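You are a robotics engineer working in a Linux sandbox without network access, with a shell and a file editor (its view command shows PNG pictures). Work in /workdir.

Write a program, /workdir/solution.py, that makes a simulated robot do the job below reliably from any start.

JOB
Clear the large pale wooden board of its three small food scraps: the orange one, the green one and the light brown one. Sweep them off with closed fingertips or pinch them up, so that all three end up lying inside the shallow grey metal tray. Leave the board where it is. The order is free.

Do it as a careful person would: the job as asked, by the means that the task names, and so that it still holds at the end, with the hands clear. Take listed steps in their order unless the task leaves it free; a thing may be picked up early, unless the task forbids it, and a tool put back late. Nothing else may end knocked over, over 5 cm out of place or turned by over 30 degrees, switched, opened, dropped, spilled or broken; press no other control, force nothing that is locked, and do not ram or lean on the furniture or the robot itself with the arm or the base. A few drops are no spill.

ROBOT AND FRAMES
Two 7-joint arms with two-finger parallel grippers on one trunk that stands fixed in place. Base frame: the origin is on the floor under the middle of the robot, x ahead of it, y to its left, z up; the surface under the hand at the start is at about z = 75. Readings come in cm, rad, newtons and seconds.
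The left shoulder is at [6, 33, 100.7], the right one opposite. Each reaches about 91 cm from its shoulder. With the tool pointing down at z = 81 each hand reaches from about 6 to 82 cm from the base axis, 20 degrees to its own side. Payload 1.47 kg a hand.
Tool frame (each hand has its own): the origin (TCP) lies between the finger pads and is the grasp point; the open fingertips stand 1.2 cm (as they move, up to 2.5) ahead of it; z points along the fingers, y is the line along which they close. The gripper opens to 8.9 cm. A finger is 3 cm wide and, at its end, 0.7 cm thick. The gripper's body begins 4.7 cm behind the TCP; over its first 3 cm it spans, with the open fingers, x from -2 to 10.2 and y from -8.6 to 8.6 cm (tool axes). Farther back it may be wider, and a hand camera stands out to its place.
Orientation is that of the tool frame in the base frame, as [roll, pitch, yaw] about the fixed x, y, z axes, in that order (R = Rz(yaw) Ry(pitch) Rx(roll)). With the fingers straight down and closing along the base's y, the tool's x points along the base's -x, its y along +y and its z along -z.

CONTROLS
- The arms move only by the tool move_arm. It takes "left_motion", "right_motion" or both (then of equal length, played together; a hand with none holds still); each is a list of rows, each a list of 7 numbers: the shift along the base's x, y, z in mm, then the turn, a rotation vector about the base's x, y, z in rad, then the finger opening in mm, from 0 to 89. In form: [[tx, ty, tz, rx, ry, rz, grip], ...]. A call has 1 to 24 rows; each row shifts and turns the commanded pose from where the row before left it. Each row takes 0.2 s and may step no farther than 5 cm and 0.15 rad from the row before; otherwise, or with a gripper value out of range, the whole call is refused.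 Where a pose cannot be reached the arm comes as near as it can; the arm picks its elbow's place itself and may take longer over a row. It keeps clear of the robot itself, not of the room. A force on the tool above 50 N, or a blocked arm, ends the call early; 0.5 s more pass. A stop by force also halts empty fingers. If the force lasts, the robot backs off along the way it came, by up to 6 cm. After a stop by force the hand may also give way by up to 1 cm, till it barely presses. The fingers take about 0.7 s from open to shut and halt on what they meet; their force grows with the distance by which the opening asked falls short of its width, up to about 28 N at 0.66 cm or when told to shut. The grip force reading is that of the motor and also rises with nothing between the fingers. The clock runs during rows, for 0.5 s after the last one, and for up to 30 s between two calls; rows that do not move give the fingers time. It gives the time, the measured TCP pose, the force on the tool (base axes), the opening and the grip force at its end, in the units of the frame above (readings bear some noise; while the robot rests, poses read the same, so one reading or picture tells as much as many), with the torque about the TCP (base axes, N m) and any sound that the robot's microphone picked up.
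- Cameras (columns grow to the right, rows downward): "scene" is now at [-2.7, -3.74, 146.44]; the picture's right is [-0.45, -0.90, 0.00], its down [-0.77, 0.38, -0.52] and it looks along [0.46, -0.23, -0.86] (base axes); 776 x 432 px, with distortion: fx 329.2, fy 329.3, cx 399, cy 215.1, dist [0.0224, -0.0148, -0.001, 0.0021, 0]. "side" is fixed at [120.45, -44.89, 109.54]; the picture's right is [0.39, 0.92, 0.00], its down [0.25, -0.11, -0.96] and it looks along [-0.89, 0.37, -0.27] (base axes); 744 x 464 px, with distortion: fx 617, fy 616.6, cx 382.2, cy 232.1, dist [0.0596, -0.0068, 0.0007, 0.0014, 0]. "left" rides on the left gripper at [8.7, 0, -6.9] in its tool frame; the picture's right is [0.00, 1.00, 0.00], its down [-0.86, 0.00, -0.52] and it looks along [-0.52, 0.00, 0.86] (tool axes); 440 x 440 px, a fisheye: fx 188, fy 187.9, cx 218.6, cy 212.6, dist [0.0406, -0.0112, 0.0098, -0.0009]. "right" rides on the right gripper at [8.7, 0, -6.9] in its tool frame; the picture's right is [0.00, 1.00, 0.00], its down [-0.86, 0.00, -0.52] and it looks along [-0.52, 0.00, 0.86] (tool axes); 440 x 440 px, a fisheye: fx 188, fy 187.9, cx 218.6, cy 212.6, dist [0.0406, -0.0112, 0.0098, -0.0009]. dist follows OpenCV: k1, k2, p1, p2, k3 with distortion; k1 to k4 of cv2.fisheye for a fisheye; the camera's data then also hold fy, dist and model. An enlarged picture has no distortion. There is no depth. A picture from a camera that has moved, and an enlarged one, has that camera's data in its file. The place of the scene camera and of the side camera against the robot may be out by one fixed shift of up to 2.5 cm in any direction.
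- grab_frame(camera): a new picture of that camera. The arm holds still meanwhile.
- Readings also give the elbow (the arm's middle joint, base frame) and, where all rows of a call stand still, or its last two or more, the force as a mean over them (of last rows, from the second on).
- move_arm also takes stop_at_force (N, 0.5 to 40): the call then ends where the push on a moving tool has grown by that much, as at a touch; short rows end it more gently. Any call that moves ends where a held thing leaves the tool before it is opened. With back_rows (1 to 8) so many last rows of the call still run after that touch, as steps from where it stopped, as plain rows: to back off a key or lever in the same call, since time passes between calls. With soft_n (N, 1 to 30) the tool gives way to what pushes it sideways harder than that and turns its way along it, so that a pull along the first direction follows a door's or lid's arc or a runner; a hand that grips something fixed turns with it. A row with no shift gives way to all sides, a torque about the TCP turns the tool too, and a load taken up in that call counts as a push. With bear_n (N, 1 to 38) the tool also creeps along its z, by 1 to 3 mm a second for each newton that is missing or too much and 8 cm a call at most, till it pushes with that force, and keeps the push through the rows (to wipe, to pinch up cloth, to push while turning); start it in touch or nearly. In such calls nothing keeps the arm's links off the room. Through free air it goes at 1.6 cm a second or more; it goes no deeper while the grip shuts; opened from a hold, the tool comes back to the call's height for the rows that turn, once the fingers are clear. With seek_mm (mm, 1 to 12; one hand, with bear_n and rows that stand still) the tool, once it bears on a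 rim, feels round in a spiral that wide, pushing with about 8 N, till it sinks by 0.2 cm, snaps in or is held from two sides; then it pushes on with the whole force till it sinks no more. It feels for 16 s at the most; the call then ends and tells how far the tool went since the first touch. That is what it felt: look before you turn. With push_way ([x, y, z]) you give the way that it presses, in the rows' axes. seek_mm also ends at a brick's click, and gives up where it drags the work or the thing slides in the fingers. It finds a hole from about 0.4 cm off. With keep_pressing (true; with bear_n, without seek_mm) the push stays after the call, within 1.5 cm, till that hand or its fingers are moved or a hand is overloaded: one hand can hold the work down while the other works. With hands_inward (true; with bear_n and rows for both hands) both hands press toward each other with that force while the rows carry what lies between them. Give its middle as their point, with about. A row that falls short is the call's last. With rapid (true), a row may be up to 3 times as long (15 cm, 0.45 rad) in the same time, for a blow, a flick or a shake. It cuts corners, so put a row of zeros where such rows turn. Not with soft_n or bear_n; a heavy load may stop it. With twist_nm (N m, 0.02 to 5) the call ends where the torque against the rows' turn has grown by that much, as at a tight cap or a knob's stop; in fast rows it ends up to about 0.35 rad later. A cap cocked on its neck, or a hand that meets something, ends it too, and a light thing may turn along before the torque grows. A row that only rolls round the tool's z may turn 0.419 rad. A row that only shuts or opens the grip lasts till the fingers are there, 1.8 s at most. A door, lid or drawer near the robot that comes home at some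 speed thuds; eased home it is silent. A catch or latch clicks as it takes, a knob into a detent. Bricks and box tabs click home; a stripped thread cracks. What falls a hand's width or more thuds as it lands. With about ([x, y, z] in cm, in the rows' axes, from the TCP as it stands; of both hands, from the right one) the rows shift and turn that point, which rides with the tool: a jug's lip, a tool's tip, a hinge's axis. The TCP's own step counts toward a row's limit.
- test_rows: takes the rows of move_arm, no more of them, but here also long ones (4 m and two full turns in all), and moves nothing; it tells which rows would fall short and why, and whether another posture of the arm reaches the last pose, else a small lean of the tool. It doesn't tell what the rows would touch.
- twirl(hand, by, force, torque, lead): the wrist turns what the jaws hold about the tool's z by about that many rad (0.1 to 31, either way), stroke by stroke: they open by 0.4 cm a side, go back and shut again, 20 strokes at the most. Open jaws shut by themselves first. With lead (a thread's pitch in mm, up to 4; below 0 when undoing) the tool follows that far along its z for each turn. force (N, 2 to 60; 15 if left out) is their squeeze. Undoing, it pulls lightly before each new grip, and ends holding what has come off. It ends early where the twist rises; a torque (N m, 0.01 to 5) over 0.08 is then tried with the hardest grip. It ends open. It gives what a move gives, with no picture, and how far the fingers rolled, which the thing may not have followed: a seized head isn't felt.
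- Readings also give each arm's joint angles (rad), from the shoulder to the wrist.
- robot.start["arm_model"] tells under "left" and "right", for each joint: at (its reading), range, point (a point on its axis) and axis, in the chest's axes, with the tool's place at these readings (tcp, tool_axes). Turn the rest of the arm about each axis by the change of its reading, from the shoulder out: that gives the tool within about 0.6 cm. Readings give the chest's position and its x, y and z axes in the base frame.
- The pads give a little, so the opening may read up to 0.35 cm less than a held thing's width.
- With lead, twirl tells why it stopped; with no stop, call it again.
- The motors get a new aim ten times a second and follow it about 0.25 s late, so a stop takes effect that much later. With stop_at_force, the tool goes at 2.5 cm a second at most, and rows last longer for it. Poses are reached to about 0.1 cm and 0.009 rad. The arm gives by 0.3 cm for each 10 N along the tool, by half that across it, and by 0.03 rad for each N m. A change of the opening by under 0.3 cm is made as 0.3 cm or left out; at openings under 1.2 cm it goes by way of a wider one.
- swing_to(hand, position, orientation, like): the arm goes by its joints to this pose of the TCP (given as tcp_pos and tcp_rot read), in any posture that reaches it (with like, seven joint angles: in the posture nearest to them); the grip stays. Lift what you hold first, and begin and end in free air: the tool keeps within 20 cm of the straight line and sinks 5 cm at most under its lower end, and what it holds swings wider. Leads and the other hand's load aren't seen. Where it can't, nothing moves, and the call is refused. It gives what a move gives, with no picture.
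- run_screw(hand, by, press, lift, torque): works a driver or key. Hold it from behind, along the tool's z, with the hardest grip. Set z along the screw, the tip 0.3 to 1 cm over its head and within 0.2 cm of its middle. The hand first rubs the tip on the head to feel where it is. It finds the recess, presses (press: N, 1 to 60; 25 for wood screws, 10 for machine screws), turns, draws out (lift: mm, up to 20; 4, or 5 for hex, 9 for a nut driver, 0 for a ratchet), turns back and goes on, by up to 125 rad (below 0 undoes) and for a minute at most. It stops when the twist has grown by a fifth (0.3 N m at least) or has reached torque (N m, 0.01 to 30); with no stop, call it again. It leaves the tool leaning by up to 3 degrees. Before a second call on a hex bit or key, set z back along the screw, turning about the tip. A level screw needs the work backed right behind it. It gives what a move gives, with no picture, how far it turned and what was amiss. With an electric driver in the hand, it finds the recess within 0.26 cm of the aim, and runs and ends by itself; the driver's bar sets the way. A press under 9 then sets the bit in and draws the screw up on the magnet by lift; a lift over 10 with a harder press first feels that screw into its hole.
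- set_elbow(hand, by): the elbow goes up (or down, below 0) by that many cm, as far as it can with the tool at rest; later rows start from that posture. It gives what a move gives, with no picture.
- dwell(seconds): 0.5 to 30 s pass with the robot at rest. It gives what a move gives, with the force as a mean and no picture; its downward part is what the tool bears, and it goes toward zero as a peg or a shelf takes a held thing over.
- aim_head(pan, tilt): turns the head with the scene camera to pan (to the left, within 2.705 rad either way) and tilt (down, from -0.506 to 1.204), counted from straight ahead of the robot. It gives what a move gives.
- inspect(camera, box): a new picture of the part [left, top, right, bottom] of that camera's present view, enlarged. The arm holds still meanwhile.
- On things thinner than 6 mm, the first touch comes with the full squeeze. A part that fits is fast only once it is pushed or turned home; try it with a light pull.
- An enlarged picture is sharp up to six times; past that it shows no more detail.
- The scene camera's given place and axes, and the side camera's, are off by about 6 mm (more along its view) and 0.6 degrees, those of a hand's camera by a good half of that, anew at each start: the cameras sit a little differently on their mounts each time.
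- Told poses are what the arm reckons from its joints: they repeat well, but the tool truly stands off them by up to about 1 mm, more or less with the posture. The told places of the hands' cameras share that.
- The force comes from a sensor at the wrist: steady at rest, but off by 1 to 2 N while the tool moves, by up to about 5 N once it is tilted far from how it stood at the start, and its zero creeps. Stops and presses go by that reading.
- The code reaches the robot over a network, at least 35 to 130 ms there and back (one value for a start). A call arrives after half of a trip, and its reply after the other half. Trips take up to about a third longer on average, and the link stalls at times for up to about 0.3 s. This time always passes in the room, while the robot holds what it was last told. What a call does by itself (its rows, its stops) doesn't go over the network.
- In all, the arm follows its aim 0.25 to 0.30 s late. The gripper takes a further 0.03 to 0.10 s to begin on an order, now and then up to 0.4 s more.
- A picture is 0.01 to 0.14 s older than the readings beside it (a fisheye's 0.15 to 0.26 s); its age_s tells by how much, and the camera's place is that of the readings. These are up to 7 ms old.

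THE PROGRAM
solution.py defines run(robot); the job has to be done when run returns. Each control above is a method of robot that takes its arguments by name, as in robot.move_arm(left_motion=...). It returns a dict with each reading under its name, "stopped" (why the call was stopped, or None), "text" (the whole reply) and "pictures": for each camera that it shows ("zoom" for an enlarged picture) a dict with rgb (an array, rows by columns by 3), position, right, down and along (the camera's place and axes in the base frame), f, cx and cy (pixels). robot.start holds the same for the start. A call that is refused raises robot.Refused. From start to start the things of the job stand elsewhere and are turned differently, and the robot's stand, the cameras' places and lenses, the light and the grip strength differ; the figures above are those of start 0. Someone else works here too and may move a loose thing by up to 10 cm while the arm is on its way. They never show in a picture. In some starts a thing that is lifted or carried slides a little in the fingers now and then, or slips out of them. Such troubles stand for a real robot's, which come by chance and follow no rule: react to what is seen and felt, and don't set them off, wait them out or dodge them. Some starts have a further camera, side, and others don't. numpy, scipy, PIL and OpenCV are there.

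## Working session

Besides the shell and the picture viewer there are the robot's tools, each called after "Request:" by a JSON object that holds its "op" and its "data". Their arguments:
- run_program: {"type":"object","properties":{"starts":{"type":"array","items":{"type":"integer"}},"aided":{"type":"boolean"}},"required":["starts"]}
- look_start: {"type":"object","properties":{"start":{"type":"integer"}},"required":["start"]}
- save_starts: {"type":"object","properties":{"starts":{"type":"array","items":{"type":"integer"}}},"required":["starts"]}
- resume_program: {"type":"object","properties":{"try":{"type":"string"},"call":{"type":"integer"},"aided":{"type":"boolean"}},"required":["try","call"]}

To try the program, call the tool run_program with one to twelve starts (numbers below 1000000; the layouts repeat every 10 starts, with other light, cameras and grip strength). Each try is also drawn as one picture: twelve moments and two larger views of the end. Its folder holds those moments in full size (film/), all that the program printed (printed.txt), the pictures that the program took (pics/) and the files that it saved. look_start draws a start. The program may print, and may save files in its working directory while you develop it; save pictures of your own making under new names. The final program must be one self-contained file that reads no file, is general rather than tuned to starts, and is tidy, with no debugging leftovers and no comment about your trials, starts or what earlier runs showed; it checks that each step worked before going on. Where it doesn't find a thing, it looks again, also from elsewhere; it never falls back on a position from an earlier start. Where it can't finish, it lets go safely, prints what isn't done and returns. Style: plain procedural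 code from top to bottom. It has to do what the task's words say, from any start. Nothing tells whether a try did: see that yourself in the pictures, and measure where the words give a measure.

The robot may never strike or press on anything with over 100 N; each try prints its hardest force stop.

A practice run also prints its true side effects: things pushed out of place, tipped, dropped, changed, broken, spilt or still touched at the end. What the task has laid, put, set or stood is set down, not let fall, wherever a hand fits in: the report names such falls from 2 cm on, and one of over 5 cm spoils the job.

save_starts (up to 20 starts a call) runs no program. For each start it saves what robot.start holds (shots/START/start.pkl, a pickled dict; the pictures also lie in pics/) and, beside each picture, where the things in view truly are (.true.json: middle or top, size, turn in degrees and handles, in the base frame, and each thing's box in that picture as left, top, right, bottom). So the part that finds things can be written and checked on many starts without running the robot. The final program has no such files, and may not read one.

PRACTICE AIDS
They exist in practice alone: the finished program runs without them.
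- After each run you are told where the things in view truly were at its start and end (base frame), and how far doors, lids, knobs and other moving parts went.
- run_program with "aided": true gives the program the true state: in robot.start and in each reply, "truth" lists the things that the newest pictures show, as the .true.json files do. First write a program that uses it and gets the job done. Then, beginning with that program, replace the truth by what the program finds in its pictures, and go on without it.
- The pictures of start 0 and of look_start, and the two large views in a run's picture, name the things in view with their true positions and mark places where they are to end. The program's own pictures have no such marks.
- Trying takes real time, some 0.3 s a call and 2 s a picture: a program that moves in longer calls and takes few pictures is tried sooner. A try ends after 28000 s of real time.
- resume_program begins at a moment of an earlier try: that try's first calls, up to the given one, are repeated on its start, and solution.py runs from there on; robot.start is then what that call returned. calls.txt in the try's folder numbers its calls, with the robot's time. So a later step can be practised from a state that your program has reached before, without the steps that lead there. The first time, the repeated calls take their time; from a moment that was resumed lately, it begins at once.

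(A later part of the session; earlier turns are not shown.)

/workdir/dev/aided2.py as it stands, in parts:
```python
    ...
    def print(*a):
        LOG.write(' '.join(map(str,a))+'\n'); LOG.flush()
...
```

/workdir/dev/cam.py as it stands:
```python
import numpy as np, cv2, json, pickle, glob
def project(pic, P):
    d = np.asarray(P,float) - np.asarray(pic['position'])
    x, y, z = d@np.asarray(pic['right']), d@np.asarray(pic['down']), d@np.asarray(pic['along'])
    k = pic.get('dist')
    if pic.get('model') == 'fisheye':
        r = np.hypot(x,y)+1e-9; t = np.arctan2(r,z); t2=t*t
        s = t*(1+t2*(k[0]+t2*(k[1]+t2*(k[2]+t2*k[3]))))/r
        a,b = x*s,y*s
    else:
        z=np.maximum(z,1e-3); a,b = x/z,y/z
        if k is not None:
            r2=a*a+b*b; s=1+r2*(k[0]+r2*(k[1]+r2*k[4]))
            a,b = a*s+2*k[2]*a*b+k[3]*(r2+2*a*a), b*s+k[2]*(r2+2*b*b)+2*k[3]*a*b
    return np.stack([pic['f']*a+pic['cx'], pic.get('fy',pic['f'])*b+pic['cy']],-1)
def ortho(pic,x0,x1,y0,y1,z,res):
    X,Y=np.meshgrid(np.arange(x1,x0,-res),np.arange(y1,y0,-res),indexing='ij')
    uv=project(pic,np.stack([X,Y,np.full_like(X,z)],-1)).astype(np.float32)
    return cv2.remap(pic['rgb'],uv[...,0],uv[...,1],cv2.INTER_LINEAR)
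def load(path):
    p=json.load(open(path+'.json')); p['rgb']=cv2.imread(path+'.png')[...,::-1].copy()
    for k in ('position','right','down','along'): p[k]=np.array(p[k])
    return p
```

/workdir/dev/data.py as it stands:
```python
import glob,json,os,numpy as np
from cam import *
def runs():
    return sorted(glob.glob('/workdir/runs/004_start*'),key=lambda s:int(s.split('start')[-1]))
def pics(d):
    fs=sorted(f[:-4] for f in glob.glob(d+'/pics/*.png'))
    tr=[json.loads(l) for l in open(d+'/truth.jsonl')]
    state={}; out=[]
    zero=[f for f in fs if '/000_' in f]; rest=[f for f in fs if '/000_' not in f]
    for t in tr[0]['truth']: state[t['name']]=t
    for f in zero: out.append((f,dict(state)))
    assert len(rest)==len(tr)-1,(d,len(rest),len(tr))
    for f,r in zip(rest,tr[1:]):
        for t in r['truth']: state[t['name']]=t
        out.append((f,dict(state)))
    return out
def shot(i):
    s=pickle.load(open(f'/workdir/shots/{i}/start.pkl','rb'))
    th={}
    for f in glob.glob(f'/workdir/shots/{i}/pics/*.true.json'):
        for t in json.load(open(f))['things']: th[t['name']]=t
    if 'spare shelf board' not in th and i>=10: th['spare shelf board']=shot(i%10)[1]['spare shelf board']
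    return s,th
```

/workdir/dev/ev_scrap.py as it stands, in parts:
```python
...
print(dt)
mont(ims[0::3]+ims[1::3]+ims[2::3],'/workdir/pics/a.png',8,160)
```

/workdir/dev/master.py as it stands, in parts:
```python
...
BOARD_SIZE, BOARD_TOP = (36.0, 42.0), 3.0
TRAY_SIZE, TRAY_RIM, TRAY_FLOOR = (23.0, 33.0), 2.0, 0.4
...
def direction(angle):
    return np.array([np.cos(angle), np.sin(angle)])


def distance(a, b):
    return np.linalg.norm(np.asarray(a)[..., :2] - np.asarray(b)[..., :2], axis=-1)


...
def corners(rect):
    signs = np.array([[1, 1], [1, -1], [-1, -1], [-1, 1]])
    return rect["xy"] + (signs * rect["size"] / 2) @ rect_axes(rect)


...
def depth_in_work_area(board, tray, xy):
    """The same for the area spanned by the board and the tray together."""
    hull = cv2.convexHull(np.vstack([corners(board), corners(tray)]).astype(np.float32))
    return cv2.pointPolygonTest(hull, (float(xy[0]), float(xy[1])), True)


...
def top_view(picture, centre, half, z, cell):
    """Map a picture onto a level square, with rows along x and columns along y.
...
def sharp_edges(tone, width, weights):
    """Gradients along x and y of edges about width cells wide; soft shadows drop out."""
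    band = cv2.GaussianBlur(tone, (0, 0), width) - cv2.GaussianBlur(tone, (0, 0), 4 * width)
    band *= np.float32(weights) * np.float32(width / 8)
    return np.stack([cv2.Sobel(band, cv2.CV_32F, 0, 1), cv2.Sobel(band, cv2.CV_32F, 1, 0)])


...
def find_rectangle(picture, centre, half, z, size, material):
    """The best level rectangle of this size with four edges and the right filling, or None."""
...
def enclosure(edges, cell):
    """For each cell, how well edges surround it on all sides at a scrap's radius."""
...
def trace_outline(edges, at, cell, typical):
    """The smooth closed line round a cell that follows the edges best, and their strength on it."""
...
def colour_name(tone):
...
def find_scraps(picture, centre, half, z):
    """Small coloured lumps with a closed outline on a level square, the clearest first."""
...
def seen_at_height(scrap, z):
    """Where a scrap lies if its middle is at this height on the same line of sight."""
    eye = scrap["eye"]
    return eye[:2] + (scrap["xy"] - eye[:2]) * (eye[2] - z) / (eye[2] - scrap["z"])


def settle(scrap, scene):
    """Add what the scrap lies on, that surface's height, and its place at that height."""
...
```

View /workdir/runs/008_start203/film.png

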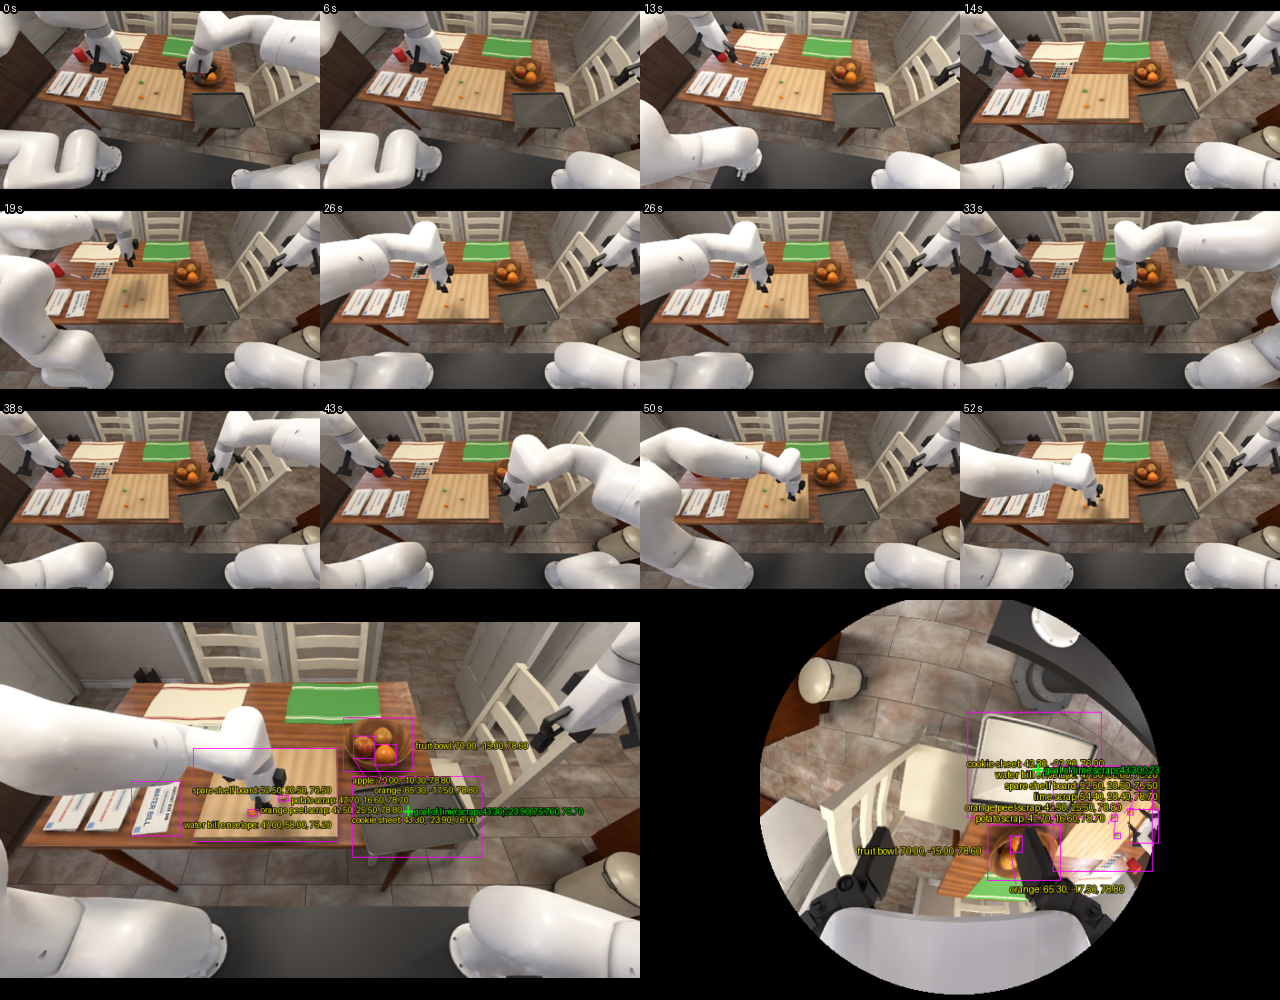

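Request:
{"op": "run_program", "data": {"starts": [200,202,204,206,207,208,209], "aided": true}}

```text
start 200: the program ran to its end; ended at 56 s after 47 calls; force stops 0; side effects: none; picture: runs/009_start200/film.png
truly, at the start (base frame, cm): orange peel scrap middle [47.5, 15.5, 78.8], turned 90.0 degrees; cookie sheet middle [47.9, -31.0, 76.0], turned -10.0 degrees; potato scrap middle [52.7, 6.6, 78.7], turned 91.0 degrees; lime scrap middle [59.4, 18.4, 78.7], turned 90.0 degrees; spare shelf board middle [57.5, 10.5, 76.5], turned -180.0 degrees; orange middle [70.3, -27.5, 78.8]; apple middle [75.0, -20.3, 78.8], turned 90.0 degrees; water bill envelope middle [52.0, 48.0, 75.2], turned 96.0 degrees; fruit bowl middle [75.0, -25.0, 78.6], turned 90.0 degrees; calculator TOTAL key middle [74.3, 34.7, 76.8], slid to -0.0 (shut 0.0, open 0.2); calculator TIMES key middle [74.3, 37.9, 76.8], slid to -0.0 (shut 0.0, open 0.2); apple middle [79.1, -27.4, 78.8], turned -170.0 degrees
truly, at the end (base frame, cm): orange peel scrap middle [47.5, 15.5, 78.8], turned 90.0 degrees; cookie sheet middle [47.9, -31.0, 76.0], turned -10.0 degrees; potato scrap middle [52.7, 6.6, 78.7], turned 91.0 degrees; lime scrap middle [59.4, 18.4, 78.7], turned 90.0 degrees; spare shelf board middle [57.5, 10.5, 76.5], turned -180.0 degrees; apple middle [75.0, -20.3, 78.8], turned 90.0 degrees; calculator TOTAL key middle [74.3, 34.7, 76.8], slid to -0.0 (shut 0.0, open 0.2); water bill envelope middle [52.0, 48.0, 75.2], turned 96.0 degrees; orange middle [70.3, -27.5, 78.8]; calculator TIMES key middle [74.3, 37.9, 76.8], slid to -0.0 (shut 0.0, open 0.2)
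truly, parts that move: calculator TOTAL key slides from 0 (shut) to 2 (open) mm: -0 at the start, -0 to -0 on the way, -0 at the end; calculator TIMES key slides from 0 (shut) to 2 (open) mm: -0 at the start, -0 to -0 on the way, -0 at the end; calculator 0 key slides from 0 (shut) to 2 (open) mm: -0 at the start, -0 to -0 on the way, -0 at the end; calculator PLUS key slides from 0 (shut) to 2 (open) mm: -0 at the start, -0 to -0 on the way, -0 at the end; calculator MINUS key slides from 0 (shut) to 2 (open) mm: -0 at the start, -0 to -0 on the way, -0 at the end; calculator CLEAR key slides from 0 (shut) to 2 (open) mm: -0 at the start, -0 to -0 on the way, -0 at the end; calculator 3 key slides from 0 (shut) to 2 (open) mm: -0 at the start, -0 to -0 on the way, -0 at the end; calculator 6 key slides from 0 (shut) to 2 (open) mm: -0 at the start, -0 to -0 on the way, -0 at the end
joints [-0.37 -0.32  0.02  2.05  0.01  1.42  2.5 ] [-0.34 -0.32 -0.    2.04  0.    1.42  2.51]

start 202: the program ran to its end; ended at 51 s after 47 calls; force stops 0; side effects: none; picture: runs/009_start202/film.png
truly, at the start (base frame, cm): orange peel scrap middle [42.5, 15.5, 78.8], turned 90.0 degrees; cookie sheet middle [43.1, -33.8, 76.0], turned -179.0 degrees; potato scrap middle [47.7, 6.6, 78.7], turned 91.0 degrees; lime scrap middle [54.4, 18.4, 78.7], turned 90.0 degrees; spare shelf board middle [52.5, 10.5, 76.5], turned -180.0 degrees; calculator TOTAL key middle [69.3, 34.7, 76.8], slid to -0.0 (shut 0.0, open 0.2); water bill envelope middle [47.0, 48.0, 75.2], turned 96.0 degrees; calculator TIMES key middle [69.3, 37.9, 76.8], slid to -0.0 (shut 0.0, open 0.2); calculator PLUS key middle [72.0, 34.7, 76.8], slid to -0.0 (shut 0.0, open 0.2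); orange middle [65.3, -27.5, 78.8]; calculator 00 key middle [69.3, 41.1, 76.8], slid to -0.0 (shut 0.0, open 0.2); calculator 3 key middle [72.0, 37.9, 76.8], slid to -0.0 (shut 0.0, open 0.2); apple middle [70.0, -20.3, 78.8], turned 90.0 degrees
truly, at the end (base frame, cm): orange peel scrap middle [42.5, 15.5, 78.8], turned 90.0 degrees; cookie sheet middle [43.1, -33.8, 76.0], turned -179.0 degrees; potato scrap middle [47.7, 6.6, 78.7], turned 91.0 degrees; lime scrap middle [54.4, 18.4, 78.7], turned 90.0 degrees; spare shelf board middle [52.5, 10.5, 76.5], turned -180.0 degrees; orange middle [65.3, -27.5, 78.8]; apple middle [70.0, -20.3, 78.8], turned 90.0 degrees; water bill envelope middle [47.0, 48.0, 75.2], turned 96.0 degrees
truly, parts that move: calculator TOTAL key slides from 0 (shut) to 2 (open) mm: -0 at the start, -0 to -0 on the way, -0 at the end; calculator TIMES key slides from 0 (shut) to 2 (open) mm: -0 at the start, -0 to -0 on the way, -0 at the end; calculator PLUS key slides from 0 (shut) to 2 (open) mm: -0 at the start, -0 to -0 on the way, -0 at the end; calculator 00 key slides from 0 (shut) to 2 (open) mm: -0 at the start, -0 to -0 on the way, -0 at the end; calculator 3 key slides from 0 (shut) to 2 (open) mm: -0 at the start, -0 to -0 on the way, -0 at the end; calculator 0 key slides from 0 (shut) to 2 (open) mm: -0 at the start, -0 to -0 on the way, -0 at the end; calculator 1 key slides from 0 (shut) to 2 (open) mm: -0 at the start, -0 to -0 on the way, -0 at the end; calculator 2 key slides from 0 (shut) to 2 (open) mm: -0 at the start, -0 to -0 on the way, -0 at the end
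joints [-0.39 -0.33  0.04  2.05  0.01  1.42  2.5 ] [-0.35 -0.33  0.    2.05 -0.    1.42  2.51]

start 204: the program ran to its end; ended at 56 s after 48 calls; force stops 0; side effects: none; picture: runs/009_start204/film.png
truly, at the start (base frame, cm): orange peel scrap middle [42.5, 20.5, 78.8], turned 90.0 degrees; cookie sheet middle [42.6, -26.2, 76.0], turned 9.0 degrees; potato scrap middle [47.7, 11.6, 78.7], turned 91.0 degrees; lime scrap middle [54.4, 23.4, 78.7], turned 90.0 degrees; apple middle [70.0, -15.3, 78.8], turned 90.0 degrees; orange middle [65.3, -22.5, 78.8]; fruit bowl middle [70.0, -20.0, 78.6], turned 90.0 degrees; apple middle [74.1, -22.3, 78.8], turned -170.0 degrees; spare shelf board middle [52.5, 15.5, 76.5], turned -180.0 degrees; water bill envelope middle [47.0, 53.0, 75.2], turned 96.0 degrees
truly, at the end (base frame, cm): orange peel scrap middle [42.5, 20.5, 78.8], turned 90.0 degrees; cookie sheet middle [42.6, -26.2, 76.0], turned 9.0 degrees; potato scrap middle [47.7, 11.6, 78.7], turned 91.0 degrees; lime scrap middle [54.4, 23.4, 78.7], turned 90.0 degrees; spare shelf board middle [52.5, 15.5, 76.5], turned -180.0 degrees; apple middle [70.0, -15.3, 78.8], turned 90.0 degrees; water bill envelope middle [47.0, 53.0, 75.2], turned 96.0 degrees; orange middle [65.3, -22.5, 78.8]
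truly, parts that move: calculator 00 key slides from 0 (shut) to 2 (open) mm: -0 at the start, -0 to -0 on the way, -0 at the end; calculator TIMES key slides from 0 (shut) to 2 (open) mm: -0 at the start, -0 to -0 on the way, -0 at the end; calculator 0 key slides from 0 (shut) to 2 (open) mm: -0 at the start, -0 to -0 on the way, -0 at the end; calculator TOTAL key slides from 0 (shut) to 2 (open) mm: -0 at the start, -0 to -0 on the way, -0 at the end; calculator 2 key slides from 0 (shut) to 2 (open) mm: -0 at the start, -0 to -0 on the way, -0 at the end; calculator 3 key slides from 0 (shut) to 2 (open) mm: -0 at the start, -0 to -0 on the way, -0 at the end; calculator 1 key slides from 0 (shut) to 2 (open) mm: -0 at the start, -0 to -0 on the way, -0 at the end; calculator PLUS key slides from 0 (shut) to 2 (open) mm: -0 at the start, -0 to -0 on the way, -0 at the end
joints [-0.35 -0.32  0.01  2.05 -0.    1.42  2.5 ] [-0.37 -0.33  0.02  2.05  0.    1.42  2.5 ]

start 206: the program ran to its end; ended at 51 s after 47 calls; force stops 0; side effects: none; picture: runs/009_start206/film.png
truly, at the start (base frame, cm): orange peel scrap middle [42.5, 20.5, 78.8], turned 90.0 degrees; cookie sheet middle [42.3, -28.9, 76.0], turned 2.0 degrees; potato scrap middle [47.7, 11.6, 78.7], turned 91.0 degrees; lime scrap middle [54.4, 23.4, 78.7], turned 90.0 degrees; spare shelf board middle [52.5, 15.5, 76.5], turned -180.0 degrees; orange middle [65.3, -22.5, 78.8]; apple middle [70.0, -15.3, 78.8], turned 90.0 degrees; fruit bowl middle [70.0, -20.0, 78.6], turned 90.0 degrees; apple middle [74.1, -22.4, 78.8], turned -170.0 degrees; calculator TOTAL key middle [69.3, 39.7, 76.8], slid to -0.0 (shut 0.0, open 0.2); water bill envelope middle [47.0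, 53.0, 75.2], turned 96.0 degrees; calculator TIMES key middle [69.3, 42.9, 76.8], slid to -0.0 (shut 0.0, open 0.2); calculator PLUS key middle [72.0, 39.7, 76.8], slid to -0.0 (shut 0.0, open 0.2)
truly, at the end (base frame, cm): orange peel scrap middle [42.5, 20.5, 78.8], turned 90.0 degrees; cookie sheet middle [42.3, -28.9, 76.0], turned 2.0 degrees; potato scrap middle [47.7, 11.6, 78.7], turned 91.0 degrees; lime scrap middle [54.4, 23.4, 78.7], turned 90.0 degrees; spare shelf board middle [52.5, 15.5, 76.5], turned -180.0 degrees; calculator TOTAL key middle [69.3, 39.7, 76.8], slid to -0.0 (shut 0.0, open 0.2); apple middle [70.0, -15.3, 78.8], turned 90.0 degrees; water bill envelope middle [47.0, 53.0, 75.2], turned 96.0 degrees; calculator PLUS key middle [72.0, 39.7, 76.8], slid to -0.0 (shut 0.0, open 0.2); calculator TIMES key middle [69.3, 42.9, 76.8], slid to -0.0 (shut 0.0, open 0.2); orange middle [65.3, -22.5, 78.8]; calculator MINUS key middle [74.7, 39.7, 76.8], slid to -0.0 (shut 0.0, open 0.2); calculator 3 key middle [72.0, 42.9, 76.8], slid to -0.0 (shut 0.0, open 0.2); calculator 00 key middle [69.3, 46.1, 76.8], slid to -0.0 (shut 0.0, open 0.2)
truly, parts that move: calculator TOTAL key slides from 0 (shut) to 2 (open) mm: -0 at the start, -0 to -0 on the way, -0 at the end; calculator TIMES key slides from 0 (shut) to 2 (open) mm: -0 at the start, -0 to -0 on the way, -0 at the end; calculator PLUS key slides from 0 (shut) to 2 (open) mm: -0 at the start, -0 to -0 on the way, -0 at the end; calculator 00 key slides from 0 (shut) to 2 (open) mm: -0 at the start, -0 to -0 on the way, -0 at the end; calculator 0 key slides from 0 (shut) to 2 (open) mm: -0 at the start, -0 to -0 on the way, -0 at the end; calculator 2 key slides from 0 (shut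) to 2 (open) mm: -0 at the start, -0 to -0 on the way, -0 at the end; calculator 3 key slides from 0 (shut) to 2 (open) mm: -0 at the start, -0 to -0 on the way, -0 at the end; calculator 1 key slides from 0 (shut) to 2 (open) mm: -0 at the start, -0 to -0 on the way, -0 at the end
joints [-0.33 -0.33 -0.02  2.05 -0.01  1.42  2.51] [-0.35 -0.32  0.    2.04  0.    1.42  2.51]

start 207: the program ran to its end; ended at 51 s after 47 calls; force stops 0; side effects: none; picture: runs/009_start207/film.png
truly, at the start (base frame, cm): orange peel scrap middle [42.5, 20.5, 78.8], turned 90.0 degrees; cookie sheet middle [42.7, -28.3, 76.0], turned 16.0 degrees; potato scrap middle [47.7, 11.6, 78.7], turned 91.0 degrees; lime scrap middle [54.4, 23.4, 78.7], turned 90.0 degrees; spare shelf board middle [52.5, 15.5, 76.5], turned -180.0 degrees; water bill envelope middle [47.0, 53.0, 75.2], turned 96.0 degrees; calculator TOTAL key middle [69.3, 39.7, 76.8], slid to -0.0 (shut 0.0, open 0.2); calculator TIMES key middle [69.3, 42.9, 76.8], slid to -0.0 (shut 0.0, open 0.2); calculator PLUS key middle [72.0, 39.7, 76.8], slid to -0.0 (shut 0.0, open 0.2); calculator 00 key middle [69.3, 46.1, 76.8], slid to -0.0 (shut 0.0, open 0.2); calculator 3 key middle [72.0, 42.9, 76.8], slid to -0.0 (shut 0.0, open 0.2); calculator 0 key middle [69.3, 49.3, 76.8], slid to -0.0 (shut 0.0, open 0.2); calculator 2 key middle [72.0, 46.1, 76.8], slid to -0.0 (shut 0.0, open 0.2); calculator MINUS key middle [74.7, 39.7, 76.8], slid to -0.0 (shut 0.0, open 0.2); calculator 6 key middle [74.7, 42.9, 76.8], slid to -0.0 (shut 0.0, open 0.2); calculator 1 key middle [72.0, 49.3, 76.8], slid to -0.0 (shut 0.0, open 0.2)
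truly, at the end (base frame, cm): orange peel scrap middle [42.5, 20.5, 78.8], turned 90.0 degrees; cookie sheet middle [42.7, -28.3, 76.0], turned 16.0 degrees; potato scrap middle [47.7, 11.6, 78.7], turned 91.0 degrees; lime scrap middle [54.4, 23.4, 78.7], turned 90.0 degrees; spare shelf board middle [52.5, 15.5, 76.5], turned -180.0 degrees; water bill envelope middle [47.0, 53.0, 75.2], turned 96.0 degrees; apple middle [70.0, -15.3, 78.8], turned 90.0 degrees; orange middle [65.3, -22.5, 78.8]
truly, parts that move: calculator TOTAL key slides from 0 (shut) to 2 (open) mm: -0 at the start, -0 to -0 on the way, -0 at the end; calculator TIMES key slides from 0 (shut) to 2 (open) mm: -0 at the start, -0 to -0 on the way, -0 at the end; calculator PLUS key slides from 0 (shut) to 2 (open) mm: -0 at the start, -0 to -0 on the way, -0 at the end; calculator 00 key slides from 0 (shut) to 2 (open) mm: -0 at the start, -0 to -0 on the way, -0 at the end; calculator 3 key slides from 0 (shut) to 2 (open) mm: -0 at the start, -0 to -0 on the way, -0 at the end; calculator 0 key slides from 0 (shut) to 2 (open) mm: -0 at the start, -0 to -0 on the way, -0 at the end; calculator 2 key slides from 0 (shut) to 2 (open) mm: -0 at the start, -0 to -0 on the way, -0 at the end; calculator MINUS key slides from 0 (shut) to 2 (open) mm: -0 at the start, -0 to -0 on the way, -0 at the end
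joints [-0.33 -0.32 -0.01  2.04 -0.    1.42  2.51] [-0.34 -0.32  0.    2.04 -0.    1.42  2.51]

start 208: the program ran to its end; ended at 54 s after 47 calls; force stops 0; side effects: none; picture: runs/009_start208/film.png
truly, at the start (base frame, cm): orange peel scrap middle [37.5, 15.5, 78.8], turned 90.0 degrees; cookie sheet middle [35.7, -32.5, 76.0], turned -177.0 degrees; potato scrap middle [42.7, 6.6, 78.7], turned 91.0 degrees; lime scrap middle [49.4, 18.4, 78.7], turned 90.0 degrees; spare shelf board middle [47.5, 10.5, 76.5], turned -180.0 degrees; orange middle [60.3, -27.5, 78.8]; calculator TOTAL key middle [64.3, 34.7, 76.8], slid to -0.0 (shut 0.0, open 0.2); apple middle [65.0, -20.3, 78.8], turned 90.0 degrees; calculator TIMES key middle [64.3, 37.9, 76.8], slid to -0.0 (shut 0.0, open 0.2); calculator PLUS key middle [67.0, 34.7, 76.8], slid to -0.0 (shut 0.0, open 0.2); calculator 3 key middle [67.0, 37.9, 76.8], slid to -0.0 (shut 0.0, open 0.2); calculator 00 key middle [64.3, 41.1, 76.8], slid to -0.0 (shut 0.0, open 0.2); fruit bowl middle [65.0, -25.0, 78.6], turned 90.0 degrees; calculator MINUS key middle [69.7, 34.7, 76.8], slid to -0.0 (shut 0.0, open 0.2); calculator 2 key middle [67.0, 41.1, 76.8], slid to -0.0 (shut 0.0, open 0.2); calculator 6 key middle [69.7, 37.9, 76.8], slid to -0.0 (shut 0.0, open 0.2)
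truly, at the end (base frame, cm): orange peel scrap middle [37.5, 15.5, 78.8], turned 90.0 degrees; cookie sheet middle [35.7, -32.5, 76.0], turned -177.0 degrees; potato scrap middle [42.7, 6.6, 78.7], turned 91.0 degrees; lime scrap middle [49.4, 18.4, 78.7], turned 90.0 degrees; spare shelf board middle [47.5, 10.5, 76.5], turned -180.0 degrees; orange middle [60.3, -27.5, 78.8]; water bill envelope middle [42.0, 48.0, 75.2], turned 96.0 degrees; apple middle [65.0, -20.3, 78.8], turned 90.0 degrees; fruit bowl middle [65.0, -25.0, 78.6], turned 90.0 degrees; apple middle [69.1, -27.3, 78.8], turned -170.0 degrees
truly, parts that move: calculator TOTAL key slides from 0 (shut) to 2 (open) mm: -0 at the start, -0 to -0 on the way, -0 at the end; calculator TIMES key slides from 0 (shut) to 2 (open) mm: -0 at the start, -0 to -0 on the way, -0 at the end; calculator PLUS key slides from 0 (shut) to 2 (open) mm: -0 at the start, -0 to -0 on the way, -0 at the end; calculator 3 key slides from 0 (shut) to 2 (open) mm: -0 at the start, -0 to -0 on the way, -0 at the end; calculator 00 key slides from 0 (shut) to 2 (open) mm: -0 at the start, -0 to -0 on the way, -0 at the end; calculator MINUS key slides from 0 (shut) to 2 (open) mm: -0 at the start, -0 to -0 on the way, -0 at the end; calculator 2 key slides from 0 (shut) to 2 (open) mm: -0 at the start, -0 to -0 on the way, -0 at the end; calculator 6 key slides from 0 (shut) to 2 (open) mm: -0 at the start, -0 to -0 on the way, -0 at the end
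joints [-0.33 -0.32 -0.02  2.05 -0.    1.42  2.52] [-0.35 -0.32  0.    2.05  0.    1.42  2.5 ]

start 209: the program ran to its end; ended at 53 s after 47 calls; force stops 0; side effects: none; picture: runs/009_start209/film.png
truly, at the start (base frame, cm): orange peel scrap middle [42.5, 15.5, 78.8], turned 90.0 degrees; cookie sheet middle [42.9, -32.9, 76.0], turned -11.0 degrees; potato scrap middle [47.7, 6.6, 78.7], turned 91.0 degrees; lime scrap middle [54.4, 18.4, 78.7], turned 90.0 degrees; calculator TOTAL key middle [69.3, 34.7, 76.8], slid to -0.0 (shut 0.0, open 0.2); calculator TIMES key middle [69.3, 37.9, 76.8], slid to -0.0 (shut 0.0, open 0.2); calculator PLUS key middle [72.0, 34.7, 76.8], slid to -0.0 (shut 0.0, open 0.2); calculator 3 key middle [72.0, 37.9, 76.8], slid to -0.0 (shut 0.0, open 0.2); calculator 00 key middle [69.3, 41.1, 76.8], slid to -0.0 (shut 0.0, open 0.2); calculator MINUS key middle [74.7, 34.7, 76.8], slid to -0.0 (shut 0.0, open 0.2); calculator 2 key middle [72.0, 41.1, 76.8], slid to -0.0 (shut 0.0, open 0.2); calculator 6 key middle [74.7, 37.9, 76.8], slid to -0.0 (shut 0.0, open 0.2); calculator 0 key middle [69.3, 44.3, 76.8], slid to -0.0 (shut 0.0, open 0.2); calculator CLEAR key middle [77.4, 34.7, 76.8], slid to -0.0 (shut 0.0, open 0.2); calculator 5 key middle [74.7, 41.1, 76.8], slid to -0.0 (shut 0.0, open 0.2); calculator 1 key middle [72.0, 44.3, 76.8], slid to -0.0 (shut 0.0, open 0.2)
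truly, at the end (base frame, cm): orange peel scrap middle [42.5, 15.5, 78.8], turned 90.0 degrees; cookie sheet middle [42.9, -32.9, 76.0], turned -11.0 degrees; potato scrap middle [47.7, 6.6, 78.7], turned 91.0 degrees; lime scrap middle [54.4, 18.4, 78.7], turned 90.0 degrees; spare shelf board middle [52.5, 10.5, 76.5], turned -180.0 degrees; orange middle [65.3, -27.5, 78.8]; water bill envelope middle [47.0, 48.0, 75.2], turned 96.0 degrees; calculator TOTAL key middle [69.3, 34.7, 76.8], slid to -0.0 (shut 0.0, open 0.2); apple middle [70.0, -20.3, 78.8], turned 90.0 degrees
truly, parts that move: calculator TOTAL key slides from 0 (shut) to 2 (open) mm: -0 at the start, -0 to -0 on the way, -0 at the end; calculator TIMES key slides from 0 (shut) to 2 (open) mm: -0 at the start, -0 to -0 on the way, -0 at the end; calculator PLUS key slides from 0 (shut) to 2 (open) mm: -0 at the start, -0 to -0 on the way, -0 at the end; calculator 3 key slides from 0 (shut) to 2 (open) mm: -0 at the start, -0 to -0 on the way, -0 at the end; calculator 00 key slides from 0 (shut) to 2 (open) mm: -0 at the start, -0 to -0 on the way, -0 at the end; calculator MINUS key slides from 0 (shut) to 2 (open) mm: -0 at the start, -0 to -0 on the way, -0 at the end; calculator 2 key slides from 0 (shut) to 2 (open) mm: -0 at the start, -0 to -0 on the way, -0 at the end; calculator 6 key slides from 0 (shut) to 2 (open) mm: -0 at the start, -0 to -0 on the way, -0 at the end
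joints [-0.33 -0.32 -0.02  2.05 -0.    1.42  2.51] [-0.35 -0.32  0.01  2.05  0.    1.42  2.51]
```

```bash
cd /workdir; cat > dev/feat.py <<'E'
import sys,glob,pickle,collections
sys.path.insert(0,'/workdir/dev')
import numpy as np, cv2
from scipy import ndimage
import master as S
from master import *
from data import shot
names={'potato scrap':'light brown','orange peel scrap':'orange','lime scrap':'green'}
def cands(picture, centre, half, z):
    cell = 0.05 if half < 8 else 0.1
    tone, origin, seen, pixel = top_view(picture, centre, half, z, cell)
    edges = sharp_edges(tone, max(0.08, 0.7 * pixel) / cell, [0.7, 2, 2.5])
    score = enclosure(edges, cell)
    peaks = (score == ndimage.maximum_filter(score, int(1.6 / cell))) & (score > 0.015)
    peaks &= ndimage.minimum_filter(seen, int(2.4 / cell), mode="constant")
    out=[]
    for peak in sorted(map(tuple, np.argwhere(peaks)), key=lambda p: -score[p])[:300]:
        at = np.array(peak)
        for _ in range(2):
            outline, strength = trace_outline(edges, at, cell, score[peak])
            moments = cv2.moments(outline)
            at = np.array([moments["m10"], moments["m01"]]) / moments["m00"]
        spokes = outline - at
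        inside, around = [tone[tuple(np.clip(np.round(at + part), 0, len(tone) - 1).astype(int).T)] for part in (
            np.vstack([0.3 * spokes, 0.5 * spokes, 0.7 * spokes]),
            spokes * (1 + 0.6 / cell / np.linalg.norm(spokes, axis=1, keepdims=True)))]
        own = np.median(inside, 0)
        widths = np.ptp(cell * outline @ direction(np.arange(36) * np.pi / 36), axis=0)
        r=int(3/cell); a=np.round(at).astype(int)
        T=np.pad(tone,((r,r),(r,r),(0,0)),mode='edge')[a[0]:a[0]+2*r,a[1]:a[1]+2*r]
        out.append(dict(xy=origin+cell*at,z=z,eye=np.asarray(picture['position']),outline=cell*spokes,own=own,inside=inside,around=around,strength=strength,widths=widths,score=score[peak],pixel=pixel,colour=colour_name(own),patch=cv2.resize(T,(60,60),interpolation=cv2.INTER_AREA).astype(np.float16)))
    return out
def label(C,truth,tag,src,scene,tol,err=0):
    for c in C:
        best=None
        for n in names:
            t=np.array(truth[n]['centre'])
            d=distance(seen_at_height(c,t[2])+err,t)
            if d<tol: best=n; c['d']=d
        c.update(label=best,tag=tag,src=src)
        c['on']=settle(c,scene)['on']; st=settle(c,scene)
        c['work']=depth_in_work_area(scene['board'],scene['tray'],st['xy'])
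    return C
if __name__=='__main__':
    A=[]
    for d in sorted(glob.glob('/workdir/runs/00[89]_start*')):
        L=pickle.load(open(d+'/log.pkl','rb'))
        for k,e in enumerate(L['log']):
            tag={29:'scene',14:'search',6:'top'}[int(e['half'])]
            A+=label(cands(e['picture'],e['centre'],e['half'],e['z']),L['truth'],tag,(d[-3:],k),L['scene'],1.8)
    for i in range(60):
        s,th=shot(i); p=s['pictures']['scene']
        b=find_rectangle(p,(55,0),68,78,BOARD_SIZE,like_pale_wood); t=find_rectangle(p,(55,0),68,77,TRAY_SIZE,like_metal)
        err=np.array(th['spare shelf board']['centre'][:2])-b['xy']
        sc=dict(board=b,tray=t,table_z=75,scraps=[])
        A+=label(cands(p,b['xy'],29,78.8),th,'raw',(i,0),sc,1.5,err)
    pickle.dump(A,open('/workdir/dev/feat.pkl','wb')); print(len(A))
E
time python3 dev/feat.py
cat > dev/feat2.py <<'E'
from feat import *
np.set_printoptions(precision=3,suppress=True,linewidth=170)
A=pickle.load(open('/workdir/dev/feat.pkl','rb'))
def F(c):
    own=c['own']
    return dict(score=c['score'],low=np.percentile(c['strength'],15),contrast=np.percentile(distance(c['around'][:,1:],own[1:]),25),
      mottle=np.percentile(distance(c['inside'][:,1:],own[1:]),75),wmin=c['widths'].min(),wmax=c['widths'].max(),
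      dy=np.percentile(own[2]-c['around'][:,2],25),dy10=np.percentile(own[2]-c['around'][:,2],10),red=own[1],yel=own[2],pixel=c['pixel'])
def old(c):
    f=F(c); return c['colour'] and 1.3<f['wmin']<3.2 and 2.2<f['wmax']<4.4 and f['low']>0.016 and f['contrast']>max(0.05,0.6*f['mottle']) and f['score']>0.018
if __name__=='__main__':
    G=collections.defaultdict(list)
    for c in A:
        if c['label']=='potato scrap' or (c['label'] is None and old(c) and c['work']>-1): G[c['tag'],c['label'] or 'false '+c['on'],bool(old(c))].append(list(F(c).values()))
    print(list(F(A[0]).keys()))
    for k in sorted(G):
        v=np.array(G[k]); print(k,len(v)); print('   ',v.min(0)); print('   ',np.median(v,0)); print('   ',v.max(0))
E
python3 dev/feat2.py
```

```text
13691
['score', 'low', 'contrast', 'mottle', 'wmin', 'wmax', 'dy', 'dy10', 'red', 'yel', 'pixel']
('raw', 'false board', True) 282
    [ 0.022  0.016  0.053  0.022  1.363  2.2   -0.406 -0.445  0.127  0.22   0.205]
    [ 0.036  0.025  0.127  0.175  1.836  2.886 -0.092 -0.123  0.328  0.535  0.246]
    [0.185 0.131 0.306 0.311 3.129 4.4   0.222 0.127 0.541 0.829 0.301]
('raw', 'false table', True) 356
    [ 0.021  0.017  0.051  0.029  1.389  2.2   -0.456 -0.634  0.131  0.221  0.205]
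    [0.068 0.052 0.212 0.095 1.645 2.899 0.184 0.012 0.426 0.61  0.246]
    [0.153 0.131 0.381 0.283 3.2   4.396 0.334 0.177 0.541 0.805 0.301]
('raw', 'potato scrap', False) 4
    [0.057 0.086 0.146 0.084 1.35  1.7   0.132 0.118 0.231 0.533 0.27 ]
    [0.072 0.122 0.182 0.11  1.383 1.767 0.159 0.139 0.292 0.59  0.277]
    [0.084 0.142 0.203 0.132 1.449 1.8   0.183 0.149 0.308 0.66  0.301]
('raw', 'potato scrap', True) 56
    [0.047 0.039 0.077 0.039 2.047 2.85  0.063 0.031 0.153 0.399 0.205]
    [0.063 0.054 0.111 0.067 2.322 3.05  0.106 0.088 0.235 0.497 0.244]
    [0.082 0.078 0.138 0.137 2.704 3.371 0.127 0.113 0.294 0.636 0.294]
('scene', 'false board', True) 12
    [ 0.02   0.018  0.085  0.066  1.767  3.039  0.066  0.014 -0.363  0.482  0.108]
    [0.155 0.145 0.545 0.119 2.366 3.135 0.18  0.167 0.309 0.635 0.109]
    [0.213 0.198 0.988 0.28  2.764 4.089 0.921 0.912 0.55  1.272 0.11 ]
('scene', 'false table', True) 45
    [ 0.03   0.017  0.057  0.013  1.352  2.25  -0.972 -1.341  0.182  0.283  0.103]
    [0.052 0.028 0.209 0.089 1.918 3.641 0.17  0.012 0.423 0.614 0.116]
    [0.123 0.097 0.433 0.368 3.191 4.396 0.346 0.29  0.604 0.858 0.124]
('scene', 'potato scrap', True) 8
    [0.056 0.051 0.117 0.051 1.813 3.05  0.113 0.02  0.233 0.477 0.103]
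    [0.064 0.059 0.129 0.057 1.856 3.15  0.121 0.085 0.258 0.566 0.109]
    [0.083 0.082 0.152 0.132 2.901 3.492 0.144 0.13  0.267 0.577 0.113]
('search', 'false board', True) 9
    [ 0.018  0.017  0.065  0.053  1.33   2.25  -0.026 -0.115  0.261  0.439  0.082]
    [0.026 0.021 0.142 0.076 1.894 3.447 0.083 0.016 0.328 0.467 0.083]
    [0.092 0.065 0.27  0.243 2.272 4.339 0.17  0.14  0.416 0.54  0.084]
('search', 'false table', True) 11
    [ 0.02   0.017  0.051  0.039  1.619  3.2   -0.99  -1.072  0.437  0.724  0.079]
    [ 0.052  0.026  0.11   0.091  2.629  3.591  0.038 -0.025  0.483  0.762  0.082]
    [0.081 0.046 0.509 0.199 2.806 4.35  0.116 0.047 0.705 1.667 0.083]
('search', 'potato scrap', False) 1
    [0.034 0.015 0.138 0.034 2.386 2.893 0.129 0.019 0.229 0.502 0.079]
    [0.034 0.015 0.138 0.034 2.386 2.893 0.129 0.019 0.229 0.502 0.079]
    [0.034 0.015 0.138 0.034 2.386 2.893 0.129 0.019 0.229 0.502 0.079]
('search', 'potato scrap', True) 13
    [ 0.045  0.04   0.098  0.021  1.941  3.292  0.093 -0.003  0.14   0.351  0.08 ]
    [0.072 0.062 0.144 0.039 2.198 3.371 0.136 0.101 0.237 0.498 0.084]
    [0.096 0.093 0.17  0.05  2.448 3.715 0.161 0.128 0.282 0.582 0.088]
('top', 'potato scrap', True) 10
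    [0.086 0.08  0.102 0.037 2.1   3.15  0.095 0.077 0.136 0.337 0.032]
    [0.106 0.098 0.13  0.048 2.148 3.259 0.124 0.104 0.23  0.497 0.033]
    [0.135 0.123 0.159 0.065 2.213 3.347 0.151 0.135 0.261 0.559 0.033]
real	2m25.868s
user	2m28.829s
sys	0m5.872s
```

```bash
cd /workdir; cat > dev/feat3.py <<'E'
from feat2 import *
for d in sorted(glob.glob('/workdir/runs/00[89]_start*')):
    L=pickle.load(open(d+'/log.pkl','rb')); t=L['truth']; sc=L['scene']
    e=L['log'][0]; Fs=find_scraps(e['picture'],e['centre'],e['half'],e['z'])
    errs=[]
    for n,c in names.items():
        g=min(Fs,key=lambda s:distance(s['xy'],t[n]['centre'])); errs.append(np.round(g['xy']-t[n]['centre'][:2],1))
    top=[ (c['xy']-t[c['label']]['centre'][:2]).round(2) for c in A if c['tag']=='top' and c['src'][0]==d[-3:] and c['label'] and old(c)]
    print(d[-3:],'board',(sc['board']['xy']-t['spare shelf board']['centre'][:2]).round(1),'tray',(sc['tray']['xy']-t['cookie sheet']['centre'][:2]).round(1),*errs,'|',*top)
def rgb(T):
    T=T.astype(np.float32); l,r,y=T.transpose(2,0,1)
    m=l+y/3; b=l-2*y/3
    return np.clip(np.exp(np.stack([b,m-r/2,m+r/2],-1))-12,0,255).astype(np.uint8)
def tile(c):
    im=cv2.resize(rgb(c['patch']),(90,90)); 
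    cv2.polylines(im,[np.round(45+c['outline'][:,::-1]*15).astype(np.int32)],True,(255,0,0),1)
    cv2.putText(im,c['tag'][:2]+' '+c['on'][:2],(1,10),0,0.35,(0,255,255),1); return im
if __name__=='__main__':
    C=[c for c in A if c['tag']!='raw' and c['label'] is None and old(c) and c['work']>-1]
    C+=[c for c in A if c['label']=='potato scrap' and c['tag']!='raw']
    ims=[tile(c) for c in C]
    while len(ims)%14: ims.append(ims[0]*0)
    cv2.imwrite('/workdir/pics/a.png',np.vstack([np.hstack(ims[i:i+14]) for i in range(0,len(ims),14)]))
E
python3 dev/feat3.py
```

```text
201 board [ 0.3 -1.5] tray [-0.2 -0.2] [ 0.3 -1.1] [ 0.4 -1.6] [ 0.2 -1.6] | [-0.17  0.34] [-0.01  0.05]
203 board [ 0.5 -1.6] tray [ 0.6 -0.9] [ 0.7 -1.4] [ 0.7 -1.8] [ 0.5 -1.7] | [-0.12  0.51] [0.05 0.12]
205 board [-0.1 -1.5] tray [ 0.1 -0.7] [ 0.1 -1.1] [ 0.1 -1.6] [-0.1 -1.5] | [ 0.04 -0.35] [ 0.27 -0.48]
200 board [ 0.9 -0.9] tray [-0.4 -0.5] [ 0.3 -1. ] [ 0.7 -1.2] [ 0.9 -1. ] | [-0.1  -0.16] [ 0.19 -0.38]
202 board [ 0.1 -1.7] tray [ 0.3 -0.2] [ 0.6 -1.5] [ 0.6 -2. ] [ 0.4 -1.9] | [0.09 0.02] [ 0.28 -0.27]
204 board [ 0.5 -1.9] tray [ 0.  -0.6] [ 0.2 -2. ] [ 0.8 -2.3] [ 0.6 -2.3] | [0.02 0.4 ] [0.18 0.14]
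206 board [-0.9 -2.2] tray [-0.3 -0.6] [-0.4 -2. ] [-0.2 -2.6] [-0.7 -2.5] | [0.06 0.69] [0.15 0.43]
207 board [ 0.2 -0.9] tray [ 0.2 -0.6] [ 0.2 -0.7] [-0.1 -1.2] [-0.1 -0.8] | [-0.19  0.12] [ 0.01 -0.11]
208 board [-0.  -0.5] tray [-0.1 -0.1] [ 0.  -0.4] [-0.1 -0.8] [-0.2 -0.6] | [-0.28  0.23] [-0.07  0.02]Traceback (most recent call last):
  File "/workdir/dev/feat3.py", line 9, in <module>
    print(d[-3:],'board',(sc['board']['xy']-t['spare shelf board']['centre'][:2]).round(1),'tray',(sc['tray']['xy']-t['cookie sheet']['centre'][:2]).round(1),*errs,'|',*top)
                                            ~^^^^^^^^^^^^^^^^^^^^^
KeyError: 'spare shelf board'
```

View /workdir/pics/a.png

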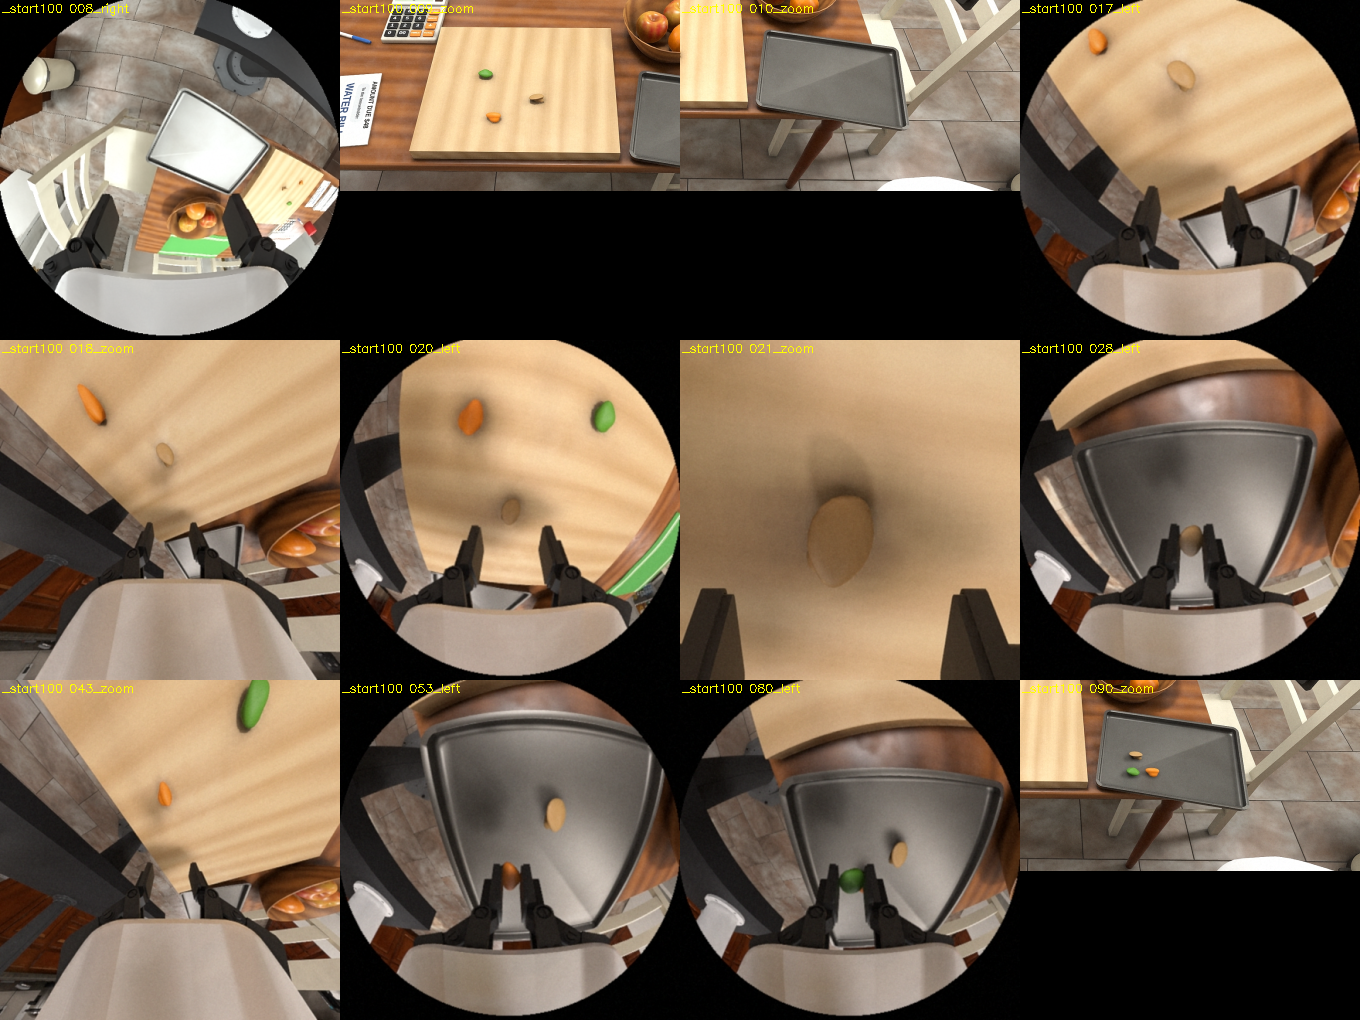

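```bash
cd /workdir; python3 - <<'E'
s=open('dev/feat3.py').read()
a=s.index('for d in sorted'); b=s.index('def rgb')
open('dev/feat3.py','w').write(s[:a]+s[b:])
E
python3 dev/feat3.py
cat > dev/bias.py <<'E'
from feat import *
from cam import load
for d in sorted(glob.glob('/workdir/runs/00[89]_start*')):
    L=pickle.load(open(d+'/log.pkl','rb')); t=L['truth']; t.setdefault('spare shelf board',shot(int(d[-1]))[1]['spare shelf board'])
    v=load(sorted(glob.glob(d+'/pics/*scene.png'))[1][:-4]); r=load(sorted(glob.glob(d+'/pics/*right.png'))[1][:-4])
    B=np.array(t['spare shelf board']['centre'][:2]);T=np.array(t['cookie sheet']['centre'][:2])
    b=find_rectangle(v,B,35,78,BOARD_SIZE,like_pale_wood); tr=find_rectangle(v,T,30,77,TRAY_SIZE,like_metal); t2=find_rectangle(r,T,28,77,TRAY_SIZE,like_metal)
    print(d[-3:],(b['xy']-B).round(1),(tr['xy']-T).round(1),(t2['xy']-T).round(1), (tr['xy']-T-b['xy']+B).round(1))
    if d[-3:] in ('204','206'):
        from cam import ortho
        ims=[]
        for p in (v,r):
            im=ortho(p,T[0]-20,T[0]+20,T[1]-22,T[1]+22,77,0.1)[...,::-1].copy()
            for rect,col in ((dict(xy=T,yaw=np.radians(t['cookie sheet']['yaw']),size=np.array(TRAY_SIZE)),(0,255,0)),(tr if p is v else t2,(0,0,255))):
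                c=corners(rect); cv2.polylines(im,[np.round(np.stack([(T[1]+22-c[:,1])*10,(T[0]+20-c[:,0])*10],-1)).astype(np.int32)],True,col,1)
            ims.append(im)
        cv2.imwrite(f'/workdir/pics/b{d[-1]}.png',np.hstack(ims))
cv2.imwrite('/workdir/pics/b.png',np.vstack([cv2.imread('/workdir/pics/b4.png'),cv2.imread('/workdir/pics/b6.png')]))
E
python3 dev/bias.py
```

```text
201 [-2.4 -1.6] [-2.4 -0.3] [-0.4  0. ] [-0.   1.3]
203 [-3.2 -2. ] [-3.  -1.3] [ 0.5 -0.7] [0.2 0.7]
205 [ 0.4 -1.6] [ 0.4 -0.4] [ 0.  -0.8] [0.  1.2]
200 [2.8 0. ] [1.7 0.4] [-0.5 -0.3] [-1.1  0.4]
202 [-2.  -0.4] [-2.   0.8] [ 0.  -0.4] [0.  1.2]
204 [0.  0.8] [-0.6  1.9] [ 0.1 -0.8] [-0.6  1.1]
206 [-2.  0.] [-1.6  1.6] [-0.4 -0.4] [0.4 1.6]
207 [2.4 1.2] [2.1 1.4] [ 0.1 -0.4] [-0.3  0.2]
208 [0.  1.6] [-0.1  2. ] [ 0.  -0.4] [-0.1  0.4]
209 [-0.8 -0.4] [-1.1  0.6] [-0.6 -0.7] [-0.3  1. ]
```

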